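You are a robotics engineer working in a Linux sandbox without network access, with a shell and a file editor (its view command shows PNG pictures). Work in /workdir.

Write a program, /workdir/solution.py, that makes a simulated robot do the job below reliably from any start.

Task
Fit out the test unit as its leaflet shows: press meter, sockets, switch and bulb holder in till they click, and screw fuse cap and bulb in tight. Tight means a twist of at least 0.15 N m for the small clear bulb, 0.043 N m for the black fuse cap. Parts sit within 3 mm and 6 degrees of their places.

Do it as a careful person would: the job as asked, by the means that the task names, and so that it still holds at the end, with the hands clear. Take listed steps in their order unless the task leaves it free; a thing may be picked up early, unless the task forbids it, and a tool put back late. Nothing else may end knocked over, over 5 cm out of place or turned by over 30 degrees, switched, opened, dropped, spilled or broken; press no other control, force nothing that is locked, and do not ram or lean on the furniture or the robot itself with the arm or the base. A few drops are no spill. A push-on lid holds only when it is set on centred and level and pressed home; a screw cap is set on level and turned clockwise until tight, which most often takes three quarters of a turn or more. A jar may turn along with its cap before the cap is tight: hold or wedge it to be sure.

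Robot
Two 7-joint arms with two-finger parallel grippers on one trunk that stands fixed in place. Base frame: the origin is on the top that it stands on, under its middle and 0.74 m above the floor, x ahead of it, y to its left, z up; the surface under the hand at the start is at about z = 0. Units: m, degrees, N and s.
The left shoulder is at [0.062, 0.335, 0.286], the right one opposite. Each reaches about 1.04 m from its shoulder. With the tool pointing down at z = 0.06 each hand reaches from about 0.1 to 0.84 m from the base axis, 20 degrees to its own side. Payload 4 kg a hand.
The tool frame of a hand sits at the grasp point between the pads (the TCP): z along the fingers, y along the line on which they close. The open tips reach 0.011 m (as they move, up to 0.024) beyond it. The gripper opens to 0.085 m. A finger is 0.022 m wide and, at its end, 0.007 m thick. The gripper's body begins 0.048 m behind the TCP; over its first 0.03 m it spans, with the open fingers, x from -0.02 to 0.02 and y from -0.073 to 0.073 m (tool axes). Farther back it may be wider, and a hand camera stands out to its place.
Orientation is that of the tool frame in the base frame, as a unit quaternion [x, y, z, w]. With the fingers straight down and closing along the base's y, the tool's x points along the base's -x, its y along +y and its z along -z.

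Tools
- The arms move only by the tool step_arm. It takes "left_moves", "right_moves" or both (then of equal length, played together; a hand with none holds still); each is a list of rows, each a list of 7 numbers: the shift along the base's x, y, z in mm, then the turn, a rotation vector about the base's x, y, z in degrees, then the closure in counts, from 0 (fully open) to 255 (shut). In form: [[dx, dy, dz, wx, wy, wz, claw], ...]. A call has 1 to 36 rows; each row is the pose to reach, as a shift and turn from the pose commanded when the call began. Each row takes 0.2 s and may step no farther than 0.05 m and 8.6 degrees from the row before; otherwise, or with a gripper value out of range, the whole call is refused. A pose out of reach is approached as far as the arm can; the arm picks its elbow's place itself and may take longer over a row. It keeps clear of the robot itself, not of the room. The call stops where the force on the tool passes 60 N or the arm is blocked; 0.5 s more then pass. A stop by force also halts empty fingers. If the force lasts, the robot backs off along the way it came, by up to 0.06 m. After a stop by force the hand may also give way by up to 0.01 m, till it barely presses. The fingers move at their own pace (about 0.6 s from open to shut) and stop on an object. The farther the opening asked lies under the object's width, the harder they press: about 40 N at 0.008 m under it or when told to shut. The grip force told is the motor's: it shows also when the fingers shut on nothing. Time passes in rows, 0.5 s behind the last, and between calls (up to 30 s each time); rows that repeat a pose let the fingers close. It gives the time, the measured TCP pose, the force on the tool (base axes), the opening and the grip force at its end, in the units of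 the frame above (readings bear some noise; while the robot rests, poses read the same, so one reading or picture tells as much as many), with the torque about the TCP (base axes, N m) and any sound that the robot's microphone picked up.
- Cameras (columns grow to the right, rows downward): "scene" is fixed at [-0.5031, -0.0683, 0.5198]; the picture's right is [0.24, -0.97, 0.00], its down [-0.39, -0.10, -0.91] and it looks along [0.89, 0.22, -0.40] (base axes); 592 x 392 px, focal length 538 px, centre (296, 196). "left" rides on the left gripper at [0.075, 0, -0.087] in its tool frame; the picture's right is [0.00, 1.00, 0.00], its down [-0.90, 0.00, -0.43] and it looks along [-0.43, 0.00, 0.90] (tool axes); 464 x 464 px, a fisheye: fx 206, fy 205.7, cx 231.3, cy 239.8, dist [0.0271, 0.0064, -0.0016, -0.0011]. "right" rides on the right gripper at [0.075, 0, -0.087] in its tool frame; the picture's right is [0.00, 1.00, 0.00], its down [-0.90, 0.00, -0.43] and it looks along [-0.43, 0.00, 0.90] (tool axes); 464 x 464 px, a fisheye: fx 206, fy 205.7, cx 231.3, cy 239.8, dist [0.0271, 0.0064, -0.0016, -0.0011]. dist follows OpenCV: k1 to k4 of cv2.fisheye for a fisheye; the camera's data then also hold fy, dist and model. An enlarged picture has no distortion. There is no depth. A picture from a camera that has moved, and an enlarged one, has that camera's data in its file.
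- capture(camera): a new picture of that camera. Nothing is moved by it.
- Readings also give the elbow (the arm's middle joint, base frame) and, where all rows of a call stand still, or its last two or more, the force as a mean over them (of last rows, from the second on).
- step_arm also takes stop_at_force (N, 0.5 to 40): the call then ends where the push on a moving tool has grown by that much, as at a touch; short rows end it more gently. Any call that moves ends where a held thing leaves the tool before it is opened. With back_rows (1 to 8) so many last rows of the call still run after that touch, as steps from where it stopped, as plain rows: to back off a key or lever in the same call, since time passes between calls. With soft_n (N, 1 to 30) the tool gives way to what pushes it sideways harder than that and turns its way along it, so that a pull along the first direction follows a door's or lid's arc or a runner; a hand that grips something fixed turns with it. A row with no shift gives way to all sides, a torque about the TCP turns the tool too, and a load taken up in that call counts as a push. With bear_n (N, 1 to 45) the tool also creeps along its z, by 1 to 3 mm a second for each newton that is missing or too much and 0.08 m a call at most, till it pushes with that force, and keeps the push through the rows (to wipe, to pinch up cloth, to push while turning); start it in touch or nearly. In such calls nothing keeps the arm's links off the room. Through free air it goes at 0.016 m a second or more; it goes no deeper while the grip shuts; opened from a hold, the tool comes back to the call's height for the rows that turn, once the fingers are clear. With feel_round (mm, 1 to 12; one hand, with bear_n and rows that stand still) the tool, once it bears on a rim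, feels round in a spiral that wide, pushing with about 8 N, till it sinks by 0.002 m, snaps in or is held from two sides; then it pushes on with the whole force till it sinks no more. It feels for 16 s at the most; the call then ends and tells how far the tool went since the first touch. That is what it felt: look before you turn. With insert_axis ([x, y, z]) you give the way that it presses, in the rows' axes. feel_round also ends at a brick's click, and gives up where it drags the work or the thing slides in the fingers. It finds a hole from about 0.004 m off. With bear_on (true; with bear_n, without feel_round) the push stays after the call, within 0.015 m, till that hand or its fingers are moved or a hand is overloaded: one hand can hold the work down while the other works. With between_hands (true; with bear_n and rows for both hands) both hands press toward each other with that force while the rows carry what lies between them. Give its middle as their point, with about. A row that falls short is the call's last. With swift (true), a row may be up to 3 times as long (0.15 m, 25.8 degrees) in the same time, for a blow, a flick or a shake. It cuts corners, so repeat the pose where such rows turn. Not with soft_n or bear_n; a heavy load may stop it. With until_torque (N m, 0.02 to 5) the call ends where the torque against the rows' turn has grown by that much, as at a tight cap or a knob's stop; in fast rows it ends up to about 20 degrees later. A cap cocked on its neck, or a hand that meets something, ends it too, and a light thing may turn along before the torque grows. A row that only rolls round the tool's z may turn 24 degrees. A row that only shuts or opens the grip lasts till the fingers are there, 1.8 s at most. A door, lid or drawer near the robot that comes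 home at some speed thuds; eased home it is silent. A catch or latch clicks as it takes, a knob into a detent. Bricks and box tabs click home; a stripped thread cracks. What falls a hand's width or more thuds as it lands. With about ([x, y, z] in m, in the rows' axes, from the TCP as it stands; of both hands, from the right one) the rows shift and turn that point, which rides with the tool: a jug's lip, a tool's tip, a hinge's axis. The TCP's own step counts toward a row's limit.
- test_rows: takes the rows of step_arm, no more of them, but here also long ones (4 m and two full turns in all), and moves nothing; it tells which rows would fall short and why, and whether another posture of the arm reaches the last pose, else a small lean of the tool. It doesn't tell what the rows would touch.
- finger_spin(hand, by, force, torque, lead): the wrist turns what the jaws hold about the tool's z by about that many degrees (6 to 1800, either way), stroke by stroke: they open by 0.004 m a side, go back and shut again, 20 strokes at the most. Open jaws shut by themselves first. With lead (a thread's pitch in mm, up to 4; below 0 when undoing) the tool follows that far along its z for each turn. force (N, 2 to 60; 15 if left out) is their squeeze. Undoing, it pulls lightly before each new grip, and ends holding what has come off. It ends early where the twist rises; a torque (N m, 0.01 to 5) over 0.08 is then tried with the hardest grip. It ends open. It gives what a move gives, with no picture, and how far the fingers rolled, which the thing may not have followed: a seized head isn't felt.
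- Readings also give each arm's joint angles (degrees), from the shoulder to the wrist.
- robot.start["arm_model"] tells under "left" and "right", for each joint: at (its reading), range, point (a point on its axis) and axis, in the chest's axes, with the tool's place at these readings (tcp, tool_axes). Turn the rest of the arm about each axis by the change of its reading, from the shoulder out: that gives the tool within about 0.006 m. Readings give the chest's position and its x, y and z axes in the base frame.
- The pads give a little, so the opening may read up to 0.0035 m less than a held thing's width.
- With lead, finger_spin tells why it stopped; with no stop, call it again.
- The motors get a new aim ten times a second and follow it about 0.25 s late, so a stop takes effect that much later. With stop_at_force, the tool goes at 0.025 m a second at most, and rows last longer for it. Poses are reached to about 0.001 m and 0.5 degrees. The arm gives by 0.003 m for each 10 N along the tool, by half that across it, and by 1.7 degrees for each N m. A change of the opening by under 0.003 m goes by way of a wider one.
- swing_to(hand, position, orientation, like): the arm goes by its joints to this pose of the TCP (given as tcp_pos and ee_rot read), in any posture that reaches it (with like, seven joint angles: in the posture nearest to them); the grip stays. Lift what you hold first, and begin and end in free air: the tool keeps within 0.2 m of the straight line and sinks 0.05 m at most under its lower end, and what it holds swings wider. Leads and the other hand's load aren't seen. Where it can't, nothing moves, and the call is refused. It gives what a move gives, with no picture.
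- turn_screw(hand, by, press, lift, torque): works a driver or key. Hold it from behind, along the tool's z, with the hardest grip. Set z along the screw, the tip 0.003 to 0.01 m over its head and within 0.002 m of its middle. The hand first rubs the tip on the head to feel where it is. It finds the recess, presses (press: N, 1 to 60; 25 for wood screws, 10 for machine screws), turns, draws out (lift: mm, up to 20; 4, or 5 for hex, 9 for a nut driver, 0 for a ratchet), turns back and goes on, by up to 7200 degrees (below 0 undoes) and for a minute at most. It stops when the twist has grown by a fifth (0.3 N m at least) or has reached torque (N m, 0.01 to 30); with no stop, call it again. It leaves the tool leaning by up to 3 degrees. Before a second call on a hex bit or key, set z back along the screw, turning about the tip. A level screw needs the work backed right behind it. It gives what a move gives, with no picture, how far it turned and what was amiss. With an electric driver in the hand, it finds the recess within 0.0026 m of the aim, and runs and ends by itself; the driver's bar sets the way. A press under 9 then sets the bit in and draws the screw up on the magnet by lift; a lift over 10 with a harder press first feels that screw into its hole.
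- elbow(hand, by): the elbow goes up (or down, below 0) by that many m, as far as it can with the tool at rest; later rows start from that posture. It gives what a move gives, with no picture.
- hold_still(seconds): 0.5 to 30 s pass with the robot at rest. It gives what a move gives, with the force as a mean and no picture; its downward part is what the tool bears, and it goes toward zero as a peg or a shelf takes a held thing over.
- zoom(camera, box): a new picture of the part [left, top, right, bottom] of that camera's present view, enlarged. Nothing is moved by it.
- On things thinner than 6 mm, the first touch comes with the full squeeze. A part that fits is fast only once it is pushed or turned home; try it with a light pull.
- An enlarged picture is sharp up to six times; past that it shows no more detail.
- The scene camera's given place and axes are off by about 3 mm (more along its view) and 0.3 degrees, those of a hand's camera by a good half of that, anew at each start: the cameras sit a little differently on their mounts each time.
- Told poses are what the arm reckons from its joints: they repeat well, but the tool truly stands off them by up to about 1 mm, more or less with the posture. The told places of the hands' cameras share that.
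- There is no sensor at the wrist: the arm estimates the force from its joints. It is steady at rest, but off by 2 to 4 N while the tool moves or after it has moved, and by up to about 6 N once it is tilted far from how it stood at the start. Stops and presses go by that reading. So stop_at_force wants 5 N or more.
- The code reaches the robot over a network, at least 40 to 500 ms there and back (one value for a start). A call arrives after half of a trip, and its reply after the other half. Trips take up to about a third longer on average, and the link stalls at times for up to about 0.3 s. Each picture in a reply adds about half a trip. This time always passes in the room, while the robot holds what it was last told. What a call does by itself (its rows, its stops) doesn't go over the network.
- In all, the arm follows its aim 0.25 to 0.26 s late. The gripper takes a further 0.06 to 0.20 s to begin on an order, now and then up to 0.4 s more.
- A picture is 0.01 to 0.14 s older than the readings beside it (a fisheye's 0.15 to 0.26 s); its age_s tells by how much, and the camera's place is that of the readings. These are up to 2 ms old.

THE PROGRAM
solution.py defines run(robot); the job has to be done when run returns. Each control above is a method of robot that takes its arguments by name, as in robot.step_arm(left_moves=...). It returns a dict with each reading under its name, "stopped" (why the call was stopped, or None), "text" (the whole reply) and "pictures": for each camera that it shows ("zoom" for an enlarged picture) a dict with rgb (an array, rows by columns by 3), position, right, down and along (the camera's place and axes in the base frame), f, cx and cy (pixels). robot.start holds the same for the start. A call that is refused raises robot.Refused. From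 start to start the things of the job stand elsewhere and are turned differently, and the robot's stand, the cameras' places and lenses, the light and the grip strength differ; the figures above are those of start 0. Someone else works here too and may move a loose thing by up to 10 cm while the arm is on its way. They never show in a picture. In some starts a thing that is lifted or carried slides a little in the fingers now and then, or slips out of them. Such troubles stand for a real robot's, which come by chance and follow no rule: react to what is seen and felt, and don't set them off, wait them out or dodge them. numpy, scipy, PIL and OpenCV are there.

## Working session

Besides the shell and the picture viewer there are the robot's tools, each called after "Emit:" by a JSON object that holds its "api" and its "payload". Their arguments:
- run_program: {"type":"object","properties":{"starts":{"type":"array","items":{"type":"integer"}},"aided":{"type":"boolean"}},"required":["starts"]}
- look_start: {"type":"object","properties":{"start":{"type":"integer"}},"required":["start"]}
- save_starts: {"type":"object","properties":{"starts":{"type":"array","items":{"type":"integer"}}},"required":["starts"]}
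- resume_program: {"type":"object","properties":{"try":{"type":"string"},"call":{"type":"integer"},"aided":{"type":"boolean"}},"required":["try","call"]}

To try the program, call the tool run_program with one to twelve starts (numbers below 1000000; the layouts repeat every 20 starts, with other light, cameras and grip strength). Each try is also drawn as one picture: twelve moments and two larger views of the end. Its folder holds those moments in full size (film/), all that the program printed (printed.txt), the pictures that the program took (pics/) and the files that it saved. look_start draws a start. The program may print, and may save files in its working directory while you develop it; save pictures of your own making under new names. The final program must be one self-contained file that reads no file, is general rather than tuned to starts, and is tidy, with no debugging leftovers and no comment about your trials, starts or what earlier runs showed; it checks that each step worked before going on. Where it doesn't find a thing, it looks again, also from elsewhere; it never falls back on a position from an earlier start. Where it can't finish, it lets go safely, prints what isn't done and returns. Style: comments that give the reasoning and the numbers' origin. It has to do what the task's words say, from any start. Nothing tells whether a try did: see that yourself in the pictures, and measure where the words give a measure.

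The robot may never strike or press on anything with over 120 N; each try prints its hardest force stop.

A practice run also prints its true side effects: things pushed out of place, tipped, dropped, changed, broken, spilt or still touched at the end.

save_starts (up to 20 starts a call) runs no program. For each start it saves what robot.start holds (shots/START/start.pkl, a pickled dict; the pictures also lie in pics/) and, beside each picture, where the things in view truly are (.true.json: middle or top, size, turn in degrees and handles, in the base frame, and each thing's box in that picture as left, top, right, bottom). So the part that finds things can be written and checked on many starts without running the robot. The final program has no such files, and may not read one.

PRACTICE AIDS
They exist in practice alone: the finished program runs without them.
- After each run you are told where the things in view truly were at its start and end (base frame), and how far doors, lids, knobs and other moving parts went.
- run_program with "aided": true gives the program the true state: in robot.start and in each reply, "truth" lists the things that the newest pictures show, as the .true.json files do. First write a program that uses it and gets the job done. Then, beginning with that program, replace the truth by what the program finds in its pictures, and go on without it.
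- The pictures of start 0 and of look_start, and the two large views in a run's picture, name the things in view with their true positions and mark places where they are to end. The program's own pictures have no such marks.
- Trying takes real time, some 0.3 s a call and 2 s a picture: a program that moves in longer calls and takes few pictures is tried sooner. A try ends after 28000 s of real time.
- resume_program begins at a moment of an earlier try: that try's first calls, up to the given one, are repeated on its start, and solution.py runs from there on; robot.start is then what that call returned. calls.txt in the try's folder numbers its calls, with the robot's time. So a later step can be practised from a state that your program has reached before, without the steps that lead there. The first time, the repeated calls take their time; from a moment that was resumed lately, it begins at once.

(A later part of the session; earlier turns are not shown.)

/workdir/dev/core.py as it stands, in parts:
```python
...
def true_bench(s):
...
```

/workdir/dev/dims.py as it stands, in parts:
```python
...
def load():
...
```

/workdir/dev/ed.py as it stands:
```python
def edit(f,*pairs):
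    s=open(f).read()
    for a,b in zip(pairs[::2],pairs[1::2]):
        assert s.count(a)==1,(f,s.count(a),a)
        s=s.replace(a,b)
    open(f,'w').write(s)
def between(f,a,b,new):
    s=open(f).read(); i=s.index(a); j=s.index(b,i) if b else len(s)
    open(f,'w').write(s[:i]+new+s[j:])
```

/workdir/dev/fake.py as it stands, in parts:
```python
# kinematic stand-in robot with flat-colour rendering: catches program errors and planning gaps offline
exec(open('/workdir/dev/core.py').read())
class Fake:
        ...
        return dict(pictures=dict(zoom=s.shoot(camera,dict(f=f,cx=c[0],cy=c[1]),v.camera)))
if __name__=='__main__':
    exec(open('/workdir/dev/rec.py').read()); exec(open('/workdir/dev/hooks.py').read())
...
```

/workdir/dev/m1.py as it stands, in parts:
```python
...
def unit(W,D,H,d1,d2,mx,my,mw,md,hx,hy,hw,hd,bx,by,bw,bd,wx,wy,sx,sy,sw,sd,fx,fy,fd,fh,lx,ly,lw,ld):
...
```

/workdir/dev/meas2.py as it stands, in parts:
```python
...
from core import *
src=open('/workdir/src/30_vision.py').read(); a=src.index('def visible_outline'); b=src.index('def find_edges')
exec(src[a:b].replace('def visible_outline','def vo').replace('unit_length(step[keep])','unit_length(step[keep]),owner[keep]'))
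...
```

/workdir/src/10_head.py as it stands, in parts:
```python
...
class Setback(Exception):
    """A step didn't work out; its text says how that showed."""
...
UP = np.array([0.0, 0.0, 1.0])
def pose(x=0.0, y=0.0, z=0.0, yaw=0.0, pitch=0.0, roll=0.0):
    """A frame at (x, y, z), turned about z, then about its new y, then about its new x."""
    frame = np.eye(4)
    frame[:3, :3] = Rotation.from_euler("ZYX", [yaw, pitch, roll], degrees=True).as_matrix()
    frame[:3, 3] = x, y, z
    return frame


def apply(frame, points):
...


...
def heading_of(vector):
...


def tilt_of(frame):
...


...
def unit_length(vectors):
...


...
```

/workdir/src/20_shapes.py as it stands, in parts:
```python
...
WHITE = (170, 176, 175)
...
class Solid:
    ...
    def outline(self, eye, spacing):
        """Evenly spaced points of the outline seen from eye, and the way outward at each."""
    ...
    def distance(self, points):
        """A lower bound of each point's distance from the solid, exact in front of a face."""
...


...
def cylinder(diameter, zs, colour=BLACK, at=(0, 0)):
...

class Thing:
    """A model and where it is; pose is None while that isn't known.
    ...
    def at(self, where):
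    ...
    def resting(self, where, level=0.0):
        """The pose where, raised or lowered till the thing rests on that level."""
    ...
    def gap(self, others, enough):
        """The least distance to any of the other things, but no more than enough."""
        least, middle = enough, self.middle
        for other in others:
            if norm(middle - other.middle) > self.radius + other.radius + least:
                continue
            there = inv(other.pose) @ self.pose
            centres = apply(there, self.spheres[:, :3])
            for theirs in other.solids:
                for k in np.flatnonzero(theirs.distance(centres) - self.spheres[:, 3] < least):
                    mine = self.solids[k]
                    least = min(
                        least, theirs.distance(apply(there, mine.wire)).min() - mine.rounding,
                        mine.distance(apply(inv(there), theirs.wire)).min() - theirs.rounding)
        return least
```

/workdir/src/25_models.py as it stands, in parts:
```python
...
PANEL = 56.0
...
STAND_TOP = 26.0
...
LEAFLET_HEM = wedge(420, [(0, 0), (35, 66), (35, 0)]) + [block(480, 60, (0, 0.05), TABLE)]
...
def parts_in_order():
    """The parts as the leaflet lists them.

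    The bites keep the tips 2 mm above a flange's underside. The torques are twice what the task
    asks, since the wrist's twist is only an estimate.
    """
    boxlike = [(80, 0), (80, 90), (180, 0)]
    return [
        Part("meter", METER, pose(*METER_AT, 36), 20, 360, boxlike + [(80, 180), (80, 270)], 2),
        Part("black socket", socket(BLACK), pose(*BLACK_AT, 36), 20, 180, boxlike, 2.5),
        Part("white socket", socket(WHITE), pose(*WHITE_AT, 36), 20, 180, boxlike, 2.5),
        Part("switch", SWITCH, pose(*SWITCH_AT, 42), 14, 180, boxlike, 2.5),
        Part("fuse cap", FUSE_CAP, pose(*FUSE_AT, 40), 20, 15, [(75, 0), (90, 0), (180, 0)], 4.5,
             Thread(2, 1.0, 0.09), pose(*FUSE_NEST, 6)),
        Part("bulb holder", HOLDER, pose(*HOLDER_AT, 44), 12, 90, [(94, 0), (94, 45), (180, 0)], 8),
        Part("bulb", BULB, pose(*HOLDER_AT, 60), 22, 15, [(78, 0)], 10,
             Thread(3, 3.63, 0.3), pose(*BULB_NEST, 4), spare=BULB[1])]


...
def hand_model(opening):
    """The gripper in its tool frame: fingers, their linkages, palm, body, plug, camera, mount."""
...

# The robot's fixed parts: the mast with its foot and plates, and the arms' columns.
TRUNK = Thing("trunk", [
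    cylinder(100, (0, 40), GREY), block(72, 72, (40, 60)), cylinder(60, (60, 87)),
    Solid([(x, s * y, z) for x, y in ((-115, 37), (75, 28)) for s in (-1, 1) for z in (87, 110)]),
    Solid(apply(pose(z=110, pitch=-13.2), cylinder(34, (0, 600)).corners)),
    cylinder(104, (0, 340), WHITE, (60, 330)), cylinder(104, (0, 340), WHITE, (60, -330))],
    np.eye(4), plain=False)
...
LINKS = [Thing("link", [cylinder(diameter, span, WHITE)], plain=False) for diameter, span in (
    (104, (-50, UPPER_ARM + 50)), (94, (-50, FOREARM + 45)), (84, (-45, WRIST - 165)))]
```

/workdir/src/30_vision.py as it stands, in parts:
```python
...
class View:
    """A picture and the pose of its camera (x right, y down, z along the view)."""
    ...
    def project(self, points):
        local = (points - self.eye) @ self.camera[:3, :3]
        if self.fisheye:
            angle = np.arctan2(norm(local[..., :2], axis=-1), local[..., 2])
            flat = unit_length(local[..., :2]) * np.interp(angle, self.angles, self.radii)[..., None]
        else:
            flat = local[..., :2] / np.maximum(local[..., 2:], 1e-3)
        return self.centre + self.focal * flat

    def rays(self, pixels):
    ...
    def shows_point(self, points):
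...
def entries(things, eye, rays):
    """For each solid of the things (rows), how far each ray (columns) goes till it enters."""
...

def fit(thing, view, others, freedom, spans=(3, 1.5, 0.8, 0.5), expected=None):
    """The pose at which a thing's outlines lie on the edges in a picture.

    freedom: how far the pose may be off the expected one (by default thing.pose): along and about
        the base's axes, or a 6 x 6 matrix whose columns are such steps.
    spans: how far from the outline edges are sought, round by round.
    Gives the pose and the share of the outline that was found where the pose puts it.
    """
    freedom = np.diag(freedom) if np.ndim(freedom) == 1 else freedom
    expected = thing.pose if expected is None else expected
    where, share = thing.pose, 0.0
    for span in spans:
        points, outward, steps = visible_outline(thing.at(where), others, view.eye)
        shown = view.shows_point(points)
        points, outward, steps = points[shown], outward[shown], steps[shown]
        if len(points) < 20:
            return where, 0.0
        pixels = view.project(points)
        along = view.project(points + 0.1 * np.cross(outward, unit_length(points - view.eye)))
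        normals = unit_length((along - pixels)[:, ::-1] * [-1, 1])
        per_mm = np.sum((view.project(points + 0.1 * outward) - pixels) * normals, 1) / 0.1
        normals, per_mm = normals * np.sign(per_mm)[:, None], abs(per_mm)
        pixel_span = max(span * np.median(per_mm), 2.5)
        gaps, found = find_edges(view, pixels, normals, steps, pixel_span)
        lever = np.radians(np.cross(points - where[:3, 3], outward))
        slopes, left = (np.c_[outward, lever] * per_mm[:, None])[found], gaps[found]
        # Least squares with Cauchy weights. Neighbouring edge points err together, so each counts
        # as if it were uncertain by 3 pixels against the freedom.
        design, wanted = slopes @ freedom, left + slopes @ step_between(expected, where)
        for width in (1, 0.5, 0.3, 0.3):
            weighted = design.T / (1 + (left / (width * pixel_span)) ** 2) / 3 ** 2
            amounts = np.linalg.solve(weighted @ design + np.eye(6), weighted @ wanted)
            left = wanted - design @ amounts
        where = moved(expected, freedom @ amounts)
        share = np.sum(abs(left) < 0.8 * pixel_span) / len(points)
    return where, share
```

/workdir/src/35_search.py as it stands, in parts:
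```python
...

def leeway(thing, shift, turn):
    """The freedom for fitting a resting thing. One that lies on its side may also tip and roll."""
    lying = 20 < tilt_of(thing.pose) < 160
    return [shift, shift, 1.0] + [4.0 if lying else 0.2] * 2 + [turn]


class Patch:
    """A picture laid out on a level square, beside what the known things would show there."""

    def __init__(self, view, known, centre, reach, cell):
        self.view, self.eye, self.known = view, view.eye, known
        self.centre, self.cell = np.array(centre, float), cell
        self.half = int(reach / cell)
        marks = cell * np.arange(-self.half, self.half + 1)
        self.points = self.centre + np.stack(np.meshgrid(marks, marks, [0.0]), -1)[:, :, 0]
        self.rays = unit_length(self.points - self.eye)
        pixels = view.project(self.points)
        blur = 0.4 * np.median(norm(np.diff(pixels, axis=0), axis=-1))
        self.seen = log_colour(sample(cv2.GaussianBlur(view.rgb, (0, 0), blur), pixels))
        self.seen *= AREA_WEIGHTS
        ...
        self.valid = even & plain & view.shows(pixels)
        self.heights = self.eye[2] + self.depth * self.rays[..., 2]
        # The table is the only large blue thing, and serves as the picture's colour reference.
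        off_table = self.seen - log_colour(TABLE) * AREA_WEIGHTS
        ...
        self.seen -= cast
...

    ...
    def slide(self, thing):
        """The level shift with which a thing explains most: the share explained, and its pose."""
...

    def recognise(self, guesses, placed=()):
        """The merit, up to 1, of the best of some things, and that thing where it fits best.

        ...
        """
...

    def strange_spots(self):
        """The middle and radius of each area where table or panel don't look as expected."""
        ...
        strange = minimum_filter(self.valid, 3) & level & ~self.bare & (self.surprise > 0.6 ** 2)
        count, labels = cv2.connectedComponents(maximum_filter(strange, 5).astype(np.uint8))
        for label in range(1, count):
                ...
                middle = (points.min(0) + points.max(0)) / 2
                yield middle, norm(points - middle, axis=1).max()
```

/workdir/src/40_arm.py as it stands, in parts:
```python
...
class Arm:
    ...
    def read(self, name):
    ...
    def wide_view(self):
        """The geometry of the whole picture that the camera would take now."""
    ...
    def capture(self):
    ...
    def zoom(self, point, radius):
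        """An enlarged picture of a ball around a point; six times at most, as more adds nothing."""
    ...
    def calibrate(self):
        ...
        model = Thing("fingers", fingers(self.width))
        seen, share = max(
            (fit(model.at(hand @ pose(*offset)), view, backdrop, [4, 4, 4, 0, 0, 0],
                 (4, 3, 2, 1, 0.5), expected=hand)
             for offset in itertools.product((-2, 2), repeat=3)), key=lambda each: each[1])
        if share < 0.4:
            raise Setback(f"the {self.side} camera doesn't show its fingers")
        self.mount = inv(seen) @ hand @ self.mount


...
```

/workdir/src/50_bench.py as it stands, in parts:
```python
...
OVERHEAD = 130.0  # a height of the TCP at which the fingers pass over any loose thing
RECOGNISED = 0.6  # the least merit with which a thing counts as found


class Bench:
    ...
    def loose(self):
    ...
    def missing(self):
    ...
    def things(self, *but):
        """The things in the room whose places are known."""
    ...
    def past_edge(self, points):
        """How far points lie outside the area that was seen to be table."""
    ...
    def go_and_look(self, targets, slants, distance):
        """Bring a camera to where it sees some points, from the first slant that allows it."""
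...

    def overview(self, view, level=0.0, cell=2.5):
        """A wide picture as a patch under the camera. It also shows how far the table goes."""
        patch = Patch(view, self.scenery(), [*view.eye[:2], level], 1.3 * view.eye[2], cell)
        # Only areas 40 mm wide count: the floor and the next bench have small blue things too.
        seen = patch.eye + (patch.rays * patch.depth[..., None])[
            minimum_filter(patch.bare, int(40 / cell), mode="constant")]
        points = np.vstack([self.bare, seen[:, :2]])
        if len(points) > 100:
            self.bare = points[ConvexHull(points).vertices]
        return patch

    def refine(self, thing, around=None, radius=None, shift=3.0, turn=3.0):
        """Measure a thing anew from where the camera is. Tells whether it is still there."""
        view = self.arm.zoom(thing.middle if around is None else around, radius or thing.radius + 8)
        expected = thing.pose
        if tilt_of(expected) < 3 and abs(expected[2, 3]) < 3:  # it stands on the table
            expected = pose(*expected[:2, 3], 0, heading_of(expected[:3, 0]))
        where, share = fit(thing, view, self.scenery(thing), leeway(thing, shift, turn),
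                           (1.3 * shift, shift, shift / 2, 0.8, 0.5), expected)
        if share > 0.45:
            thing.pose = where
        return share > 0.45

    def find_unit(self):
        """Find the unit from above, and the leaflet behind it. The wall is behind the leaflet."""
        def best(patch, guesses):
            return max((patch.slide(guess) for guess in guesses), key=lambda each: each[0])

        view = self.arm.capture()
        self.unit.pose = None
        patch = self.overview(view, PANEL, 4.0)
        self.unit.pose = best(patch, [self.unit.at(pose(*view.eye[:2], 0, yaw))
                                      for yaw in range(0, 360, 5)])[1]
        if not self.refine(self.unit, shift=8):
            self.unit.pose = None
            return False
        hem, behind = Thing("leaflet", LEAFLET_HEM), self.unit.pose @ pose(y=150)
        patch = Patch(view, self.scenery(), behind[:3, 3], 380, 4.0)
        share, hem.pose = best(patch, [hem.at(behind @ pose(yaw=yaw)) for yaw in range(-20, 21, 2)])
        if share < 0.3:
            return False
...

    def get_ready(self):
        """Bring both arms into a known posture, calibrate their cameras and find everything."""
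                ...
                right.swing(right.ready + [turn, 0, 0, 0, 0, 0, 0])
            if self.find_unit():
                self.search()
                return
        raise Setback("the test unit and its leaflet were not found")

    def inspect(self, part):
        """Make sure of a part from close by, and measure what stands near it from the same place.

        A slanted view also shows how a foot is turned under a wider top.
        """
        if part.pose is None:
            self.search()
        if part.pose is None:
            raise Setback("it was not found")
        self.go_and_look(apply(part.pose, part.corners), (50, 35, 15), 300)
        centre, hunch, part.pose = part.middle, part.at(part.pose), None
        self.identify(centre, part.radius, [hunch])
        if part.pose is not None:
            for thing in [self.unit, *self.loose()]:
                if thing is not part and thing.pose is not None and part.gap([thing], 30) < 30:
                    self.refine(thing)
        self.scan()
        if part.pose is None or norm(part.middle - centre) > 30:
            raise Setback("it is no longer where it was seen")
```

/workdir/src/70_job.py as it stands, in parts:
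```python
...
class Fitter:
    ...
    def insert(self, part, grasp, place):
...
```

View /workdir/view/a.png

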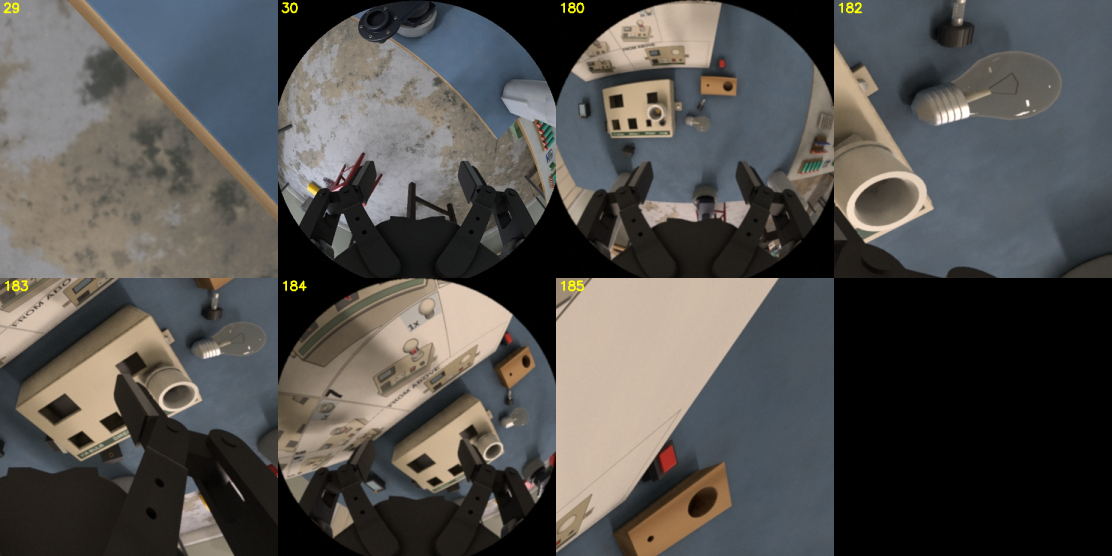

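```bash
cd /workdir && cp -r src /tmp/src_015 && python - <<'E'
exec(open('dev/ed.py').read())
edit('src/10_head.py',
'''    frame = np.eye(4)
    frame[:3, :3] = Rotation.from_euler("ZYX", [yaw, pitch, roll], degrees=True).as_matrix()
    frame[:3, 3] = x, y, z
    return frame
''','''    angles = np.radians([yaw, pitch, roll])
    (cz, cy, cx), (sz, sy, sx) = np.cos(angles), np.sin(angles)
    return np.array([[cz * cy, cz * sy * sx - sz * cx, cz * sy * cx + sz * sx, x],
                     [sz * cy, sz * sy * sx + cz * cx, sz * sy * cx - cz * sx, y],
                     [-sy, cy * sx, cy * cx, z], [0, 0, 0, 1]])
''')
edit('src/20_shapes.py',
'''        """The least distance to any of the other things, but no more than enough."""''',
'''        """The least distance to the other things, up to enough; below 0 if they overlap."""''',
'''                        mine.distance(apply(inv(there), theirs.wire)).min() - theirs.rounding)
''','''                        mine.distance(apply(inv(there), theirs.wire)).min() - theirs.rounding)
                    if least < 0:
                        return least
''')
edit('src/25_models.py',
'boxlike = [(80, 0), (80, 90), (180, 0)]','boxlike = [(79, 0), (79, 90), (180, 0)]',
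'[(80, 180), (80, 270)]','[(79, 180), (79, 270)]',
'[(75, 0), (90, 0), (180, 0)]','[(90, 0), (180, 0)]',
'[(78, 0)]','[(77, 0)]',
"# The robot's fixed parts: the mast with its foot and plates, and the arms' columns.",
"# The robot's fixed parts: the mast with its foot and plates, and the arms' columns with the 16 mm\n# that the robot itself keeps from them.",
'cylinder(104, (0, 340), WHITE, (60, 330)), cylinder(104, (0, 340), WHITE, (60, -330))','cylinder(136, (0, 340), WHITE, (60, 330)), cylinder(136, (0, 340), WHITE, (60, -330))')
edit('src/30_vision.py',
'''            flat = unit_length(local[..., :2]) * np.interp(angle, self.angles, self.radii)[..., None]
''','''            radius = np.interp(angle, self.angles, self.radii)
            flat = unit_length(local[..., :2]) * radius[..., None]
''',
'''def fit(thing, view''','''# found: how many points of the outline lie on an edge. share: their share of the visible outline.
Match = namedtuple("Match", "where found share")


def fit(thing, view''',
'''        the base's axes, or a 6 x 6 matrix whose columns are such steps.
    spans: how far from the outline edges are sought, round by round.
    Gives the pose and the share of the outline that was found where the pose puts it.
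    """
    freedom = np.diag(freedom) if np.ndim(freedom) == 1 else freedom
    expected = thing.pose if expected is None else expected
    where, share = thing.pose, 0.0
    for span in spans:
''','''        the base's axes, or a 6 x 6 matrix whose columns are such steps. The turns are about the
        middle of the thing's first solid.
    spans: how far from the outline edges are sought, round by round.
    """
    expected = thing.pose if expected is None else expected
    pivot = np.eye(6)
    pivot[:3, 3:] = np.radians(np.cross(np.eye(3), expected[:3, :3] @ thing.solids[0].centre))
    freedom = pivot @ (np.diag(freedom) if np.ndim(freedom) == 1 else freedom)
    where = thing.pose
    for span in spans:
''',
'''            return where, 0.0
''','''            return Match(where, 0, 0.0)
''',
'''        share = np.sum(abs(left) < 0.8 * pixel_span) / len(points)
    return where, share
''','''    close = np.sum(abs(left) < 0.8 * pixel_span)
    return Match(where, close, close / len(points))
''')
between('src/35_search.py','def leeway','class Patch','''def resting(shift, turn):
    """The freedom for fitting a thing that rests on a level face."""
    return [shift, shift, 1.0, 0.3, 0.3, turn]


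''')
between('src/35_search.py','    def recognise','    def strange_spots','''    def likeliest(self, guesses):
        """The few of the guesses that explain most, each slid to where it does so."""
        slid = sorted([(*self.slide(guess), guess) for guess in guesses], key=lambda each: -each[0])
        return [guess.at(where) for share, where, guess in slid[:8] if share > slid[0][0] - 0.15]

''')
between('src/35_search.py','    def strange_spots','        count, labels','''    def strange_spots(self, within):
        """The middle and radius of each area where table, stand or panel don't look as expected."""
        level = abs(self.heights[..., None] - [0, STAND_TOP, PANEL]).min(-1) < 0.02
        strange = (within & level & minimum_filter(self.valid, 3) & ~self.bare
                   & (self.surprise > 0.6 ** 2))
''')
edit('src/35_search.py','''        self.heights = self.eye[2] + self.depth * self.rays[..., 2]
''','''        self.ground = self.eye + self.rays * np.minimum(self.depth, 1e4)[..., None]
        self.heights = self.ground[..., 2]
''','''                yield middle, norm(points - middle, axis=1).max()
''','''                yield middle, norm(points - middle, axis=1).max()


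def judged(thing, patches, freedom=resting(4, 8)):
    """A twin of the thing, fitted to some pictures of one spot, with its merit of up to 1.

    Areas tell the things apart; edges tell by small details which way up and round they lie.
    """
    merits = []
    for patch in patches:
        match = fit(thing, patch.view, patch.known, freedom)
        explained, in_sight = patch.explained(thing.at(match.where))
        merits.append((explained + match.share) / 2 * min(1, 0.5 + in_sight))
        thing = thing.at(match.where if merits[-1] == max(merits) else thing.pose)
    thing.merit = np.mean(merits)
    return thing
''')
edit('src/40_arm.py','''        seen, share = max(''','''        match = max(''',
'''repeat=3)), key=lambda each: each[1])
        if share < 0.4:''','''repeat=3)), key=lambda each: each.share)
        if match.share < 0.4:''','inv(seen) @ hand','inv(match.where) @ hand')

between('src/50_bench.py','    def overview','    def get_ready','''    def overview(self, view, level=0.0, cell=2.5):
        """A wide picture as a patch under the camera. It also shows how far the table goes."""
        patch = Patch(view, self.scenery(), [*view.eye[:2], level], 1.3 * view.eye[2], cell)
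        # Only areas 40 mm wide count: the floor and the next bench have small blue things too.
        seen = patch.ground[minimum_filter(patch.bare, int(40 / cell), mode="constant")]
        points = np.vstack([self.bare, seen[:, :2]])
        if len(points) > 100:
            self.bare = points[ConvexHull(points).vertices]
        return patch

    def close_up(self, centre, radius, *unknown):
        """An enlarged picture of a spot as a patch."""
        view, reach = self.arm.zoom(centre, radius + 20), radius + 30
        return Patch(view, self.scenery(*unknown), centre, reach, max(1.0, reach / 55))

    def refine(self, thing, around=None, radius=None, shift=3.0, turn=3.0):
        """Measure a thing anew from where the camera is. Tells whether it is still there."""
        view = self.arm.zoom(thing.middle if around is None else around, radius or thing.radius + 8)
        expected = thing.pose
        if tilt_of(expected) < 3:
            expected = pose(*expected[:3, 3], heading_of(expected[:3, 0]))
        if abs(thing.resting(expected)[2, 3] - expected[2, 3]) < 3:  # it is on the table
            expected = thing.resting(expected)
        match = fit(thing, view, self.scenery(thing), resting(shift, turn),
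                    (1.3 * shift, shift, shift / 2, 0.8, 0.5), expected)
        if match.share > STILL_THERE:
            thing.pose = match.where
        return match.share > STILL_THERE

    def find_unit(self):
        """Find the unit from above, and the leaflet behind it. The wall is behind the leaflet."""
        def best(patch, guesses):
            return max((patch.slide(guess) for guess in guesses), key=lambda each: each[0])

        view = self.arm.capture()
        self.unit.pose = None
        patch = self.overview(view, PANEL, 4.0)
        self.unit.pose = best(patch, [self.unit.at(pose(*view.eye[:2], 0, yaw))
                                      for yaw in range(0, 360, 5)])[1]
        if not self.refine(self.unit, shift=8):
            self.unit.pose = None
            return False
        hem, behind = Thing("leaflet", LEAFLET_HEM), self.unit.pose @ pose(y=150)
        patch = Patch(view, self.scenery(), behind[:3, 3], 380, 4.0)
        share, hem.pose = best(patch, [hem.at(behind @ pose(yaw=yaw)) for yaw in range(-20, 21, 2)])
        if share < 0.3:
            return False
        self.leaflet.pose = fit(hem, view, patch.known, [20, 20, 0, 0, 0, 3], (16, 10, 6, 4)).where
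        rear = apply(inv(self.unit.pose) @ self.leaflet.pose, self.leaflet.corners)[:, 1].max()
        self.wall.pose = self.unit.pose @ pose(y=rear)
        return True

    def guesses(self, thing, centre, attitudes):
        """The poses in which a thing could rest on what is under a point."""
        ground = [each for each in self.things(thing)
                  if each in (self.table, self.unit, self.stand) or getattr(each, "fitted", False)]
        level = 100 - entries(ground, np.r_[centre[:2], 100], -UP[None]).min()
        for tilt, spin in attitudes:
            for yaw in range(0, 360 if tilt % 180 else thing.repeat, 15):
                where = pose(*centre, yaw, tilt) @ pose(yaw=spin) @ pose(*-thing.centre)
                yield thing.at(thing.resting(where, level))

    def in_holes(self, centre):
        """The parts that could sit near a point in their own holes, in the unit or the stand."""
        holes = [(part, host, hole) for part in self.parts if not part.fitted for host, hole in (
            (self.unit, part.seat), (self.unit, part.perch), (self.stand, part.nest))]
        placed = [part.at(host.pose @ hole) for part, host, hole in holes
                  if hole is not None and host.pose is not None]
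        return [part for part in placed if norm((part.middle - centre)[:2]) < 25]

    def identify(self, patches, hunches=()):
        """Which loose things some pictures of one spot may show, and how they lie; best first."""
        def ranked(things):
            # Of the many fallen poses one may match a little better by chance.
            return sorted(things, key=lambda each: 0.03 * (tilt_of(each.pose) > 10) - each.merit)

        def candidates(things, fallen):
            guesses = [guess for thing in things for guess in
                       self.guesses(thing, newest.centre, thing.fallen if fallen else [(0, 0)])]
            return [judged(guess, patches) for guess in newest.likeliest(guesses)]

        newest = patches[0]
        found = [judged(thing, patches) for thing in [*hunches, *self.in_holes(newest.centre)]]
        found = ranked(found + candidates(self.loose(), False))
        best = found[0]
        return ranked(found + candidates([best] if best.merit > 0.8 else self.loose(), True))

    def believe(self, twin):
        """Take over the pose of a thing's twin, unless it is better known to be elsewhere."""
        thing = next(thing for thing in self.loose() if thing.name == twin.name)
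        if twin.merit < RECOGNISED or self.past_edge(twin.middle) > 20 or (
                thing.pose is not None and twin.merit < thing.merit and not self.is_gone(thing)):
            return False
        thing.pose, thing.merit = twin.pose, twin.merit
        return True

    def is_gone(self, thing, view=None):
        """Whether a picture plainly shows that a thing is no longer where it was."""
        if not self.arm.wide_view().shows_point(thing.middle):
            return False
        view = view or self.arm.zoom(thing.middle, thing.radius + 20)
        patch = Patch(view, self.scenery(thing), thing.middle, 2 * thing.radius, 1.5)
        explained, in_sight = patch.explained(thing)
        return (in_sight > 0.5 and explained < 0.1 and
                fit(thing, view, patch.known, resting(3, 3), (4, 3, 1.5, 0.5)).share < STILL_THERE)

    def scan(self):
        """Take a wide picture, forget what it shows to be gone, and identify what is new in it.

        Gives the places that look a little like something but where nothing was recognised.
        """
        view, tried, puzzles = self.arm.capture(), [], []
        for thing in self.loose():
            if thing.pose is not None and self.is_gone(thing, view) and self.is_gone(thing):
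                thing.pose = None
        # Each thing that is recognised leaves the rest of the picture easier to tell apart.
        for _ in range(16):
            patch = self.overview(view)
            spots = [(centre, radius)
                     for centre, radius in patch.strange_spots(self.past_edge(patch.ground) < 10)
                     if radius < 130 and all(norm(centre - other) > 15 for other in tried)]
            if not spots:
                break
            centre, radius = min(spots, key=lambda spot: norm(spot[0] - view.eye))
            best = self.identify([self.close_up(centre, radius)])[0]
            if not self.believe(best):
                tried.append(centre)
                puzzles += [centre] * int(best.merit > RECOGNISED / 2)
        return puzzles

    def search(self, hints=()):
        """Look over the table, from here and then at what is puzzling or hidden.

        This yields after each picture, so that the caller can stop when it has what it wants.
        """
        grid = itertools.product(range(-200, 841, 20), range(-800, 801, 20), [10.0])
        unseen = np.array([point for point in grid if norm(point) < 880])
        for thing in self.things(*self.parts):
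            for solid in thing.solids:
                unseen = unseen[solid.distance(apply(inv(thing.pose), unseen)) > 5]
        puzzles, visited = list(hints), []
        for look in range(20):
            puzzles += self.scan()
            view, scenery = self.arm.wide_view(), self.scenery()
            reach = norm(unseen - view.eye, axis=1)
            in_sight = entries(scenery, view.eye, unit_length(unseen - view.eye)).min(0) > reach
            # Beyond 45 degrees from the vertical a small part is easily overlooked.
            unseen = unseen[~(in_sight & view.shows_point(unseen) & (reach < 1.4 * view.eye[2]))]
            yield
            while True:
                left = unseen[self.past_edge(unseen) < 20]
                puzzles = [spot for spot in puzzles if all(norm(spot - v) > 30 for v in visited)]
                if puzzles and (look % 2 == 0 or not len(left)):
                    targets = puzzles[0][None]
                    visited.append(puzzles[0])
                elif len(left):
                    # Parts are laid out around the unit, so hidden places near it count most.
                    weights = np.exp(-norm(unseen - self.unit.middle, axis=1) / 150)
                    best = left[((norm(left[:, None] - unseen, axis=2) < 110) @ weights).argmax()]
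                    close = norm(unseen - best, axis=1) < 70
                    targets, unseen = unseen[close], unseen[~close]
                else:
                    return
                if self.go_and_look(targets, (20, 35, 5), 350):
                    break

''')
between('src/50_bench.py','''            if self.find_unit():
                self.search()''',None,'''            if self.find_unit():
                break
        else:
            raise Setback("the test unit and its leaflet were not found")
        for _ in self.search():
            if not self.missing():
                return

    def confirm(self, part):
        """Make sure of a part from close by. Tells whether it is about where it was thought to be.

        A slanted view also shows how a foot is turned under a wider top. A fallen part is looked
        at from three sides, since from any one of them it may resemble another way of lying.
        """
        before, patches = part.at(part.pose), []
        found = [before]
        for _ in range(3):
            self.go_and_look(apply(part.pose, part.corners), (50, 35, 15), 300)
            patches.insert(0, self.close_up(part.middle, part.radius, part))
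            found = self.identify(patches, found[:4])
            best = found[0]
            if best.merit < RECOGNISED / 2 or (best.merit > RECOGNISED + 0.1 and tilt_of(best.pose)
                                               + tilt_of(before.pose) < 10):
                break
        part.pose = None
        return self.believe(best) and best.name == part.name and norm(
            best.middle - before.middle) < 20

    def inspect(self, part, hints=()):
        """Find a part, make sure of it, and measure what stands near it from the same place."""
        for _ in itertools.chain([None], self.search(hints)):
            if any(part.pose is not None and self.confirm(part) for _ in range(2)):
                for thing in [self.unit, *self.loose()]:
                    if thing.pose is not None and part.gap([thing], 30) < 30:
                        self.refine(thing)
                self.scan()
                if part.pose is not None:
                    return
        raise Setback("it was not found")


''')
edit('src/50_bench.py','''RECOGNISED = 0.6  # the least merit with which a thing counts as found
''','''RECOGNISED = 0.6  # the least merit with which a thing counts as found
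STILL_THERE = 0.45  # the least share of its outline that shows a thing; chance gives about 0.3
''')
E
cat > dev/t_fall.py <<'E'
# recognition of fallen parts on the drop experiment's pictures
exec(open('/workdir/dev/core.py').read())
def items():
    for d in sorted(glob.glob('/workdir/runs/016*')):
        D=pickle.load(open(d+'/fallen.pkl','rb')); s=int(d.split('start')[-1])
        for name,g in itertools.groupby(D,key=lambda e:e[1]):
            yield s,name,[e for e in g if e[0]=='zoom']
def mk(e,b):
    v=View.__new__(View); v.__dict__.update(e[3]); v.rgb=v.rgb.astype(np.float32)
    M={t.name:t for t in [b.unit,b.stand,*b.parts,b.leaflet,TRUNK,b.wall,b.table]}; L=itertools.cycle(LINKS); known=[]
    order=[p.name for p in b.parts]
    for n,P,w in e[4]:
        t=(hand_model(w) if n=='hand' else next(L) if n=='link' else M[n]).at(P)
        if n in order and order.index(n)<order.index(e[1]): t.plain=False
        elif n in M: M[n].pose=P
        known.append(t)
    return v,known
if __name__=='__main__':
    ims=[]
    for i,(s,name,E) in enumerate(items()):
        if i%int(sys.argv[2])!=int(sys.argv[1]) or not E: continue
        b=true_bench(s); p=next(p for p in b.parts if p.name==name); b.parts=b.parts[b.parts.index(p):]; p.pose=None
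        T=next(e[2] for e in E if e[2]); c=1000*np.array(T['centre']); r=p.radius+30
        if T['tilt']==0 and len(sys.argv)<4: continue
        P=[Patch(*mk(e,b),c,r,max(1,r/55)) for e in E]
        f=lambda t:'%s%d %.2f'%('' if t.name==name else t.name[:7]+'!',round(tilt_of(t.pose)),t.merit)+('' if tilt_of(t.pose)<10 or tilt_of(t.pose)>170 else ' h%d'%heading_of(t.pose[:3,2]))
        single=[b.identify([x])[0] for x in P]; found=[]
        for k in range(3): found=b.identify(P[:k+1][::-1],found[:4])
        t=found[0]; other=next((o for o in found if o.name!=t.name or o.pose[:3,2]@t.pose[:3,2]<.9),None)
        print(s,name,T['tilt'],'|',', '.join(map(f,single)),'=>',f(t),'d%.0f'%norm(t.middle-c),'next',other and f(other),flush=True)
E
export OMP_NUM_THREADS=1 OPENBLAS_NUM_THREADS=1; (python dev/t_fall.py 0 2 > /tmp/a.txt 2>&1 & python dev/t_fall.py 1 2 > /tmp/b.txt 2>&1; wait); cat /tmp/a.txt /tmp/b.txt | sort -k2
```

```text
                                                                 ~^^^
                                                                 ~^^^
              ~~^^^^^
              ~~^^^^^
  File "/workdir/dev/t_fall.py", line 13, in mk
  File "/workdir/dev/t_fall.py", line 13, in mk
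  File "/workdir/dev/t_fall.py", line 25, in <module>
  File "/workdir/dev/t_fall.py", line 25, in <module>
KeyError: 'meter'
KeyError: 'meter'
Traceback (most recent call last):
Traceback (most recent call last):
60 meter 79 | 79 0.76 h97, 79 0.79 h96, switch!180 0.55, black s!79 0.57 h-84 => 79 0.68 h95 d3 next fuse ca!0 0.33
```

```bash
cd /workdir && python - <<'E'
exec(open('dev/ed.py').read())
edit('dev/t_fall.py','b.stand,*b.parts,','b.stand,*parts_in_order(),*b.parts,','order=[p.name for p in b.parts]','order=[p.name for p in parts_in_order()]')
E
export OMP_NUM_THREADS=1 OPENBLAS_NUM_THREADS=1; (python dev/t_fall.py 0 2 > /tmp/a.txt 2>&1 & python dev/t_fall.py 1 2 > /tmp/b.txt 2>&1; wait); cat /tmp/a.txt /tmp/b.txt | sort -k2
```

```text
73 black socket 180 | 180 0.87, 180 0.85, 180 0.91, 180 0.82 => 180 0.89 d3 next 0 0.53
61 black socket 180 | 180 0.90, 180 0.91, 180 0.85, 180 0.83 => 180 0.81 d3 next 79 0.57 h-168
64 black socket 79 | 79 0.76 h64, 79 0.76 h62, 79 0.83 h63, 79 0.84 h63 => 79 0.79 h63 d1 next 180 0.59
68 black socket 79 | 79 0.82 h-14, 79 0.85 h-14, switch!79 0.52 h-8, 79 0.73 h-14 => 79 0.80 h-14 d2 next 180 0.65
71 bulb 53 | 77 0.61 h-31, 77 0.58 h41, 77 0.60 h7, 77 0.59 h10 => 77 0.51 h40 d11 next 77 0.45 h147
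64 bulb 77 | 77 0.73 h-50, 77 0.79 h-50, 77 0.74 h-49, 77 0.76 h-50 => 77 0.75 h-50 d1 next 77 0.55 h88
69 bulb 77 | 77 0.83 h9, 77 0.86 h9, 77 0.80 h9, 77 0.74 h9 => 77 0.83 h9 d2 next 77 0.70 h-72
61 bulb 77 | 77 0.85 h15, 77 0.84 h14, 77 0.71 h14, 77 0.78 h15 => 77 0.80 h15 d2 next 77 0.68 h134
71 bulb holder 180 | 180 0.97, 180 0.96, 180 0.80, 180 0.96 => 180 0.91 d2 next 0 0.51
61 bulb holder 94 | 94 0.86 h-124, 94 0.85 h-124, 94 0.77 h-124, 94 0.84 h-124 => 94 0.83 h-124 d3 next 94 0.59 h57
64 bulb holder 94 | 94 0.87 h-135, 94 0.88 h-134, 94 0.84 h-133, 94 0.74 h-133 => 94 0.87 h-134 d1 next 94 0.60 h40
70 bulb holder 94 | 94 0.94 h-49, 94 0.85 h-49, 94 0.93 h-49, 94 0.88 h-49 => 94 0.90 h-49 d1 next 94 0.60 h36
60 fuse cap 180 | 180 0.77, 180 0.72, 90 0.60 h-158, 180 0.74 => 180 0.69 d1 next 90 0.52 h157
73 fuse cap 90 | 90 0.74 h-178, 90 0.83 h-178, 90 0.76 h179, 90 0.87 h-179 => 90 0.77 h-178 d1 next 0 -3.70
68 fuse cap 90 | 90 0.76 h154, 90 0.77 h153, 90 0.77 h153, 90 0.81 h153 => 90 0.77 h153 d2 next 90 0.45 h-30
70 fuse cap 90 | 90 0.80 h144, 90 0.76 h143, 90 0.82 h144, 90 0.79 h144 => 90 0.79 h144 d3 next 0 -6.26
61 fuse cap 90 | 90 0.83 h-138, 90 0.81 h-138, 90 0.76 h-138, 90 0.80 h-138 => 90 0.81 h-138 d2 next 90 0.57 h-52
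60 meter 79 | 79 0.76 h97, 79 0.79 h96, switch!180 0.55, black s!79 0.57 h-84 => 79 0.68 h95 d3 next fuse ca!0 0.33
73 switch 180 | 180 0.84, 180 0.85, 180 0.95, 180 0.91 => 180 0.87 d2 next fuse ca!0 0.04
69 switch 180 | 180 0.88, 180 0.83, 180 0.77, 180 0.86 => 180 0.82 d2 next 79 0.31 h94
64 switch 78 | 79 0.69 h-125, 79 0.72 h-124, 79 0.86 h-124, 79 0.87 h-124 => 79 0.76 h-124 d1 next 0 -3.44
70 white socket 79 | 79 0.79 h115, 79 0.78 h116, 79 0.84 h115, 79 0.84 h115 => 79 0.80 h116 d2 next fuse ca!0 0.38
68 white socket 79 | 79 0.81 h-101, 79 0.88 h-101, 79 0.67 h-101, 79 0.78 h-101 => 79 0.79 h-101 d3 next bulb ho!94 0.41 h0
73 white socket 79 | 79 0.88 h44, 79 0.85 h44, 79 0.86 h44, 79 0.85 h44 => 79 0.87 h44 d3 next bulb ho!0 0.37
69 white socket 79 | fuse ca!0 0.07, fuse ca!90 0.30 h-126, bulb ho!94 0.33 h-3, fuse ca!90 0.30 h-133 => fuse ca!90 0.13 h-125 d52 next fuse ca!90 0.10 h-165
```

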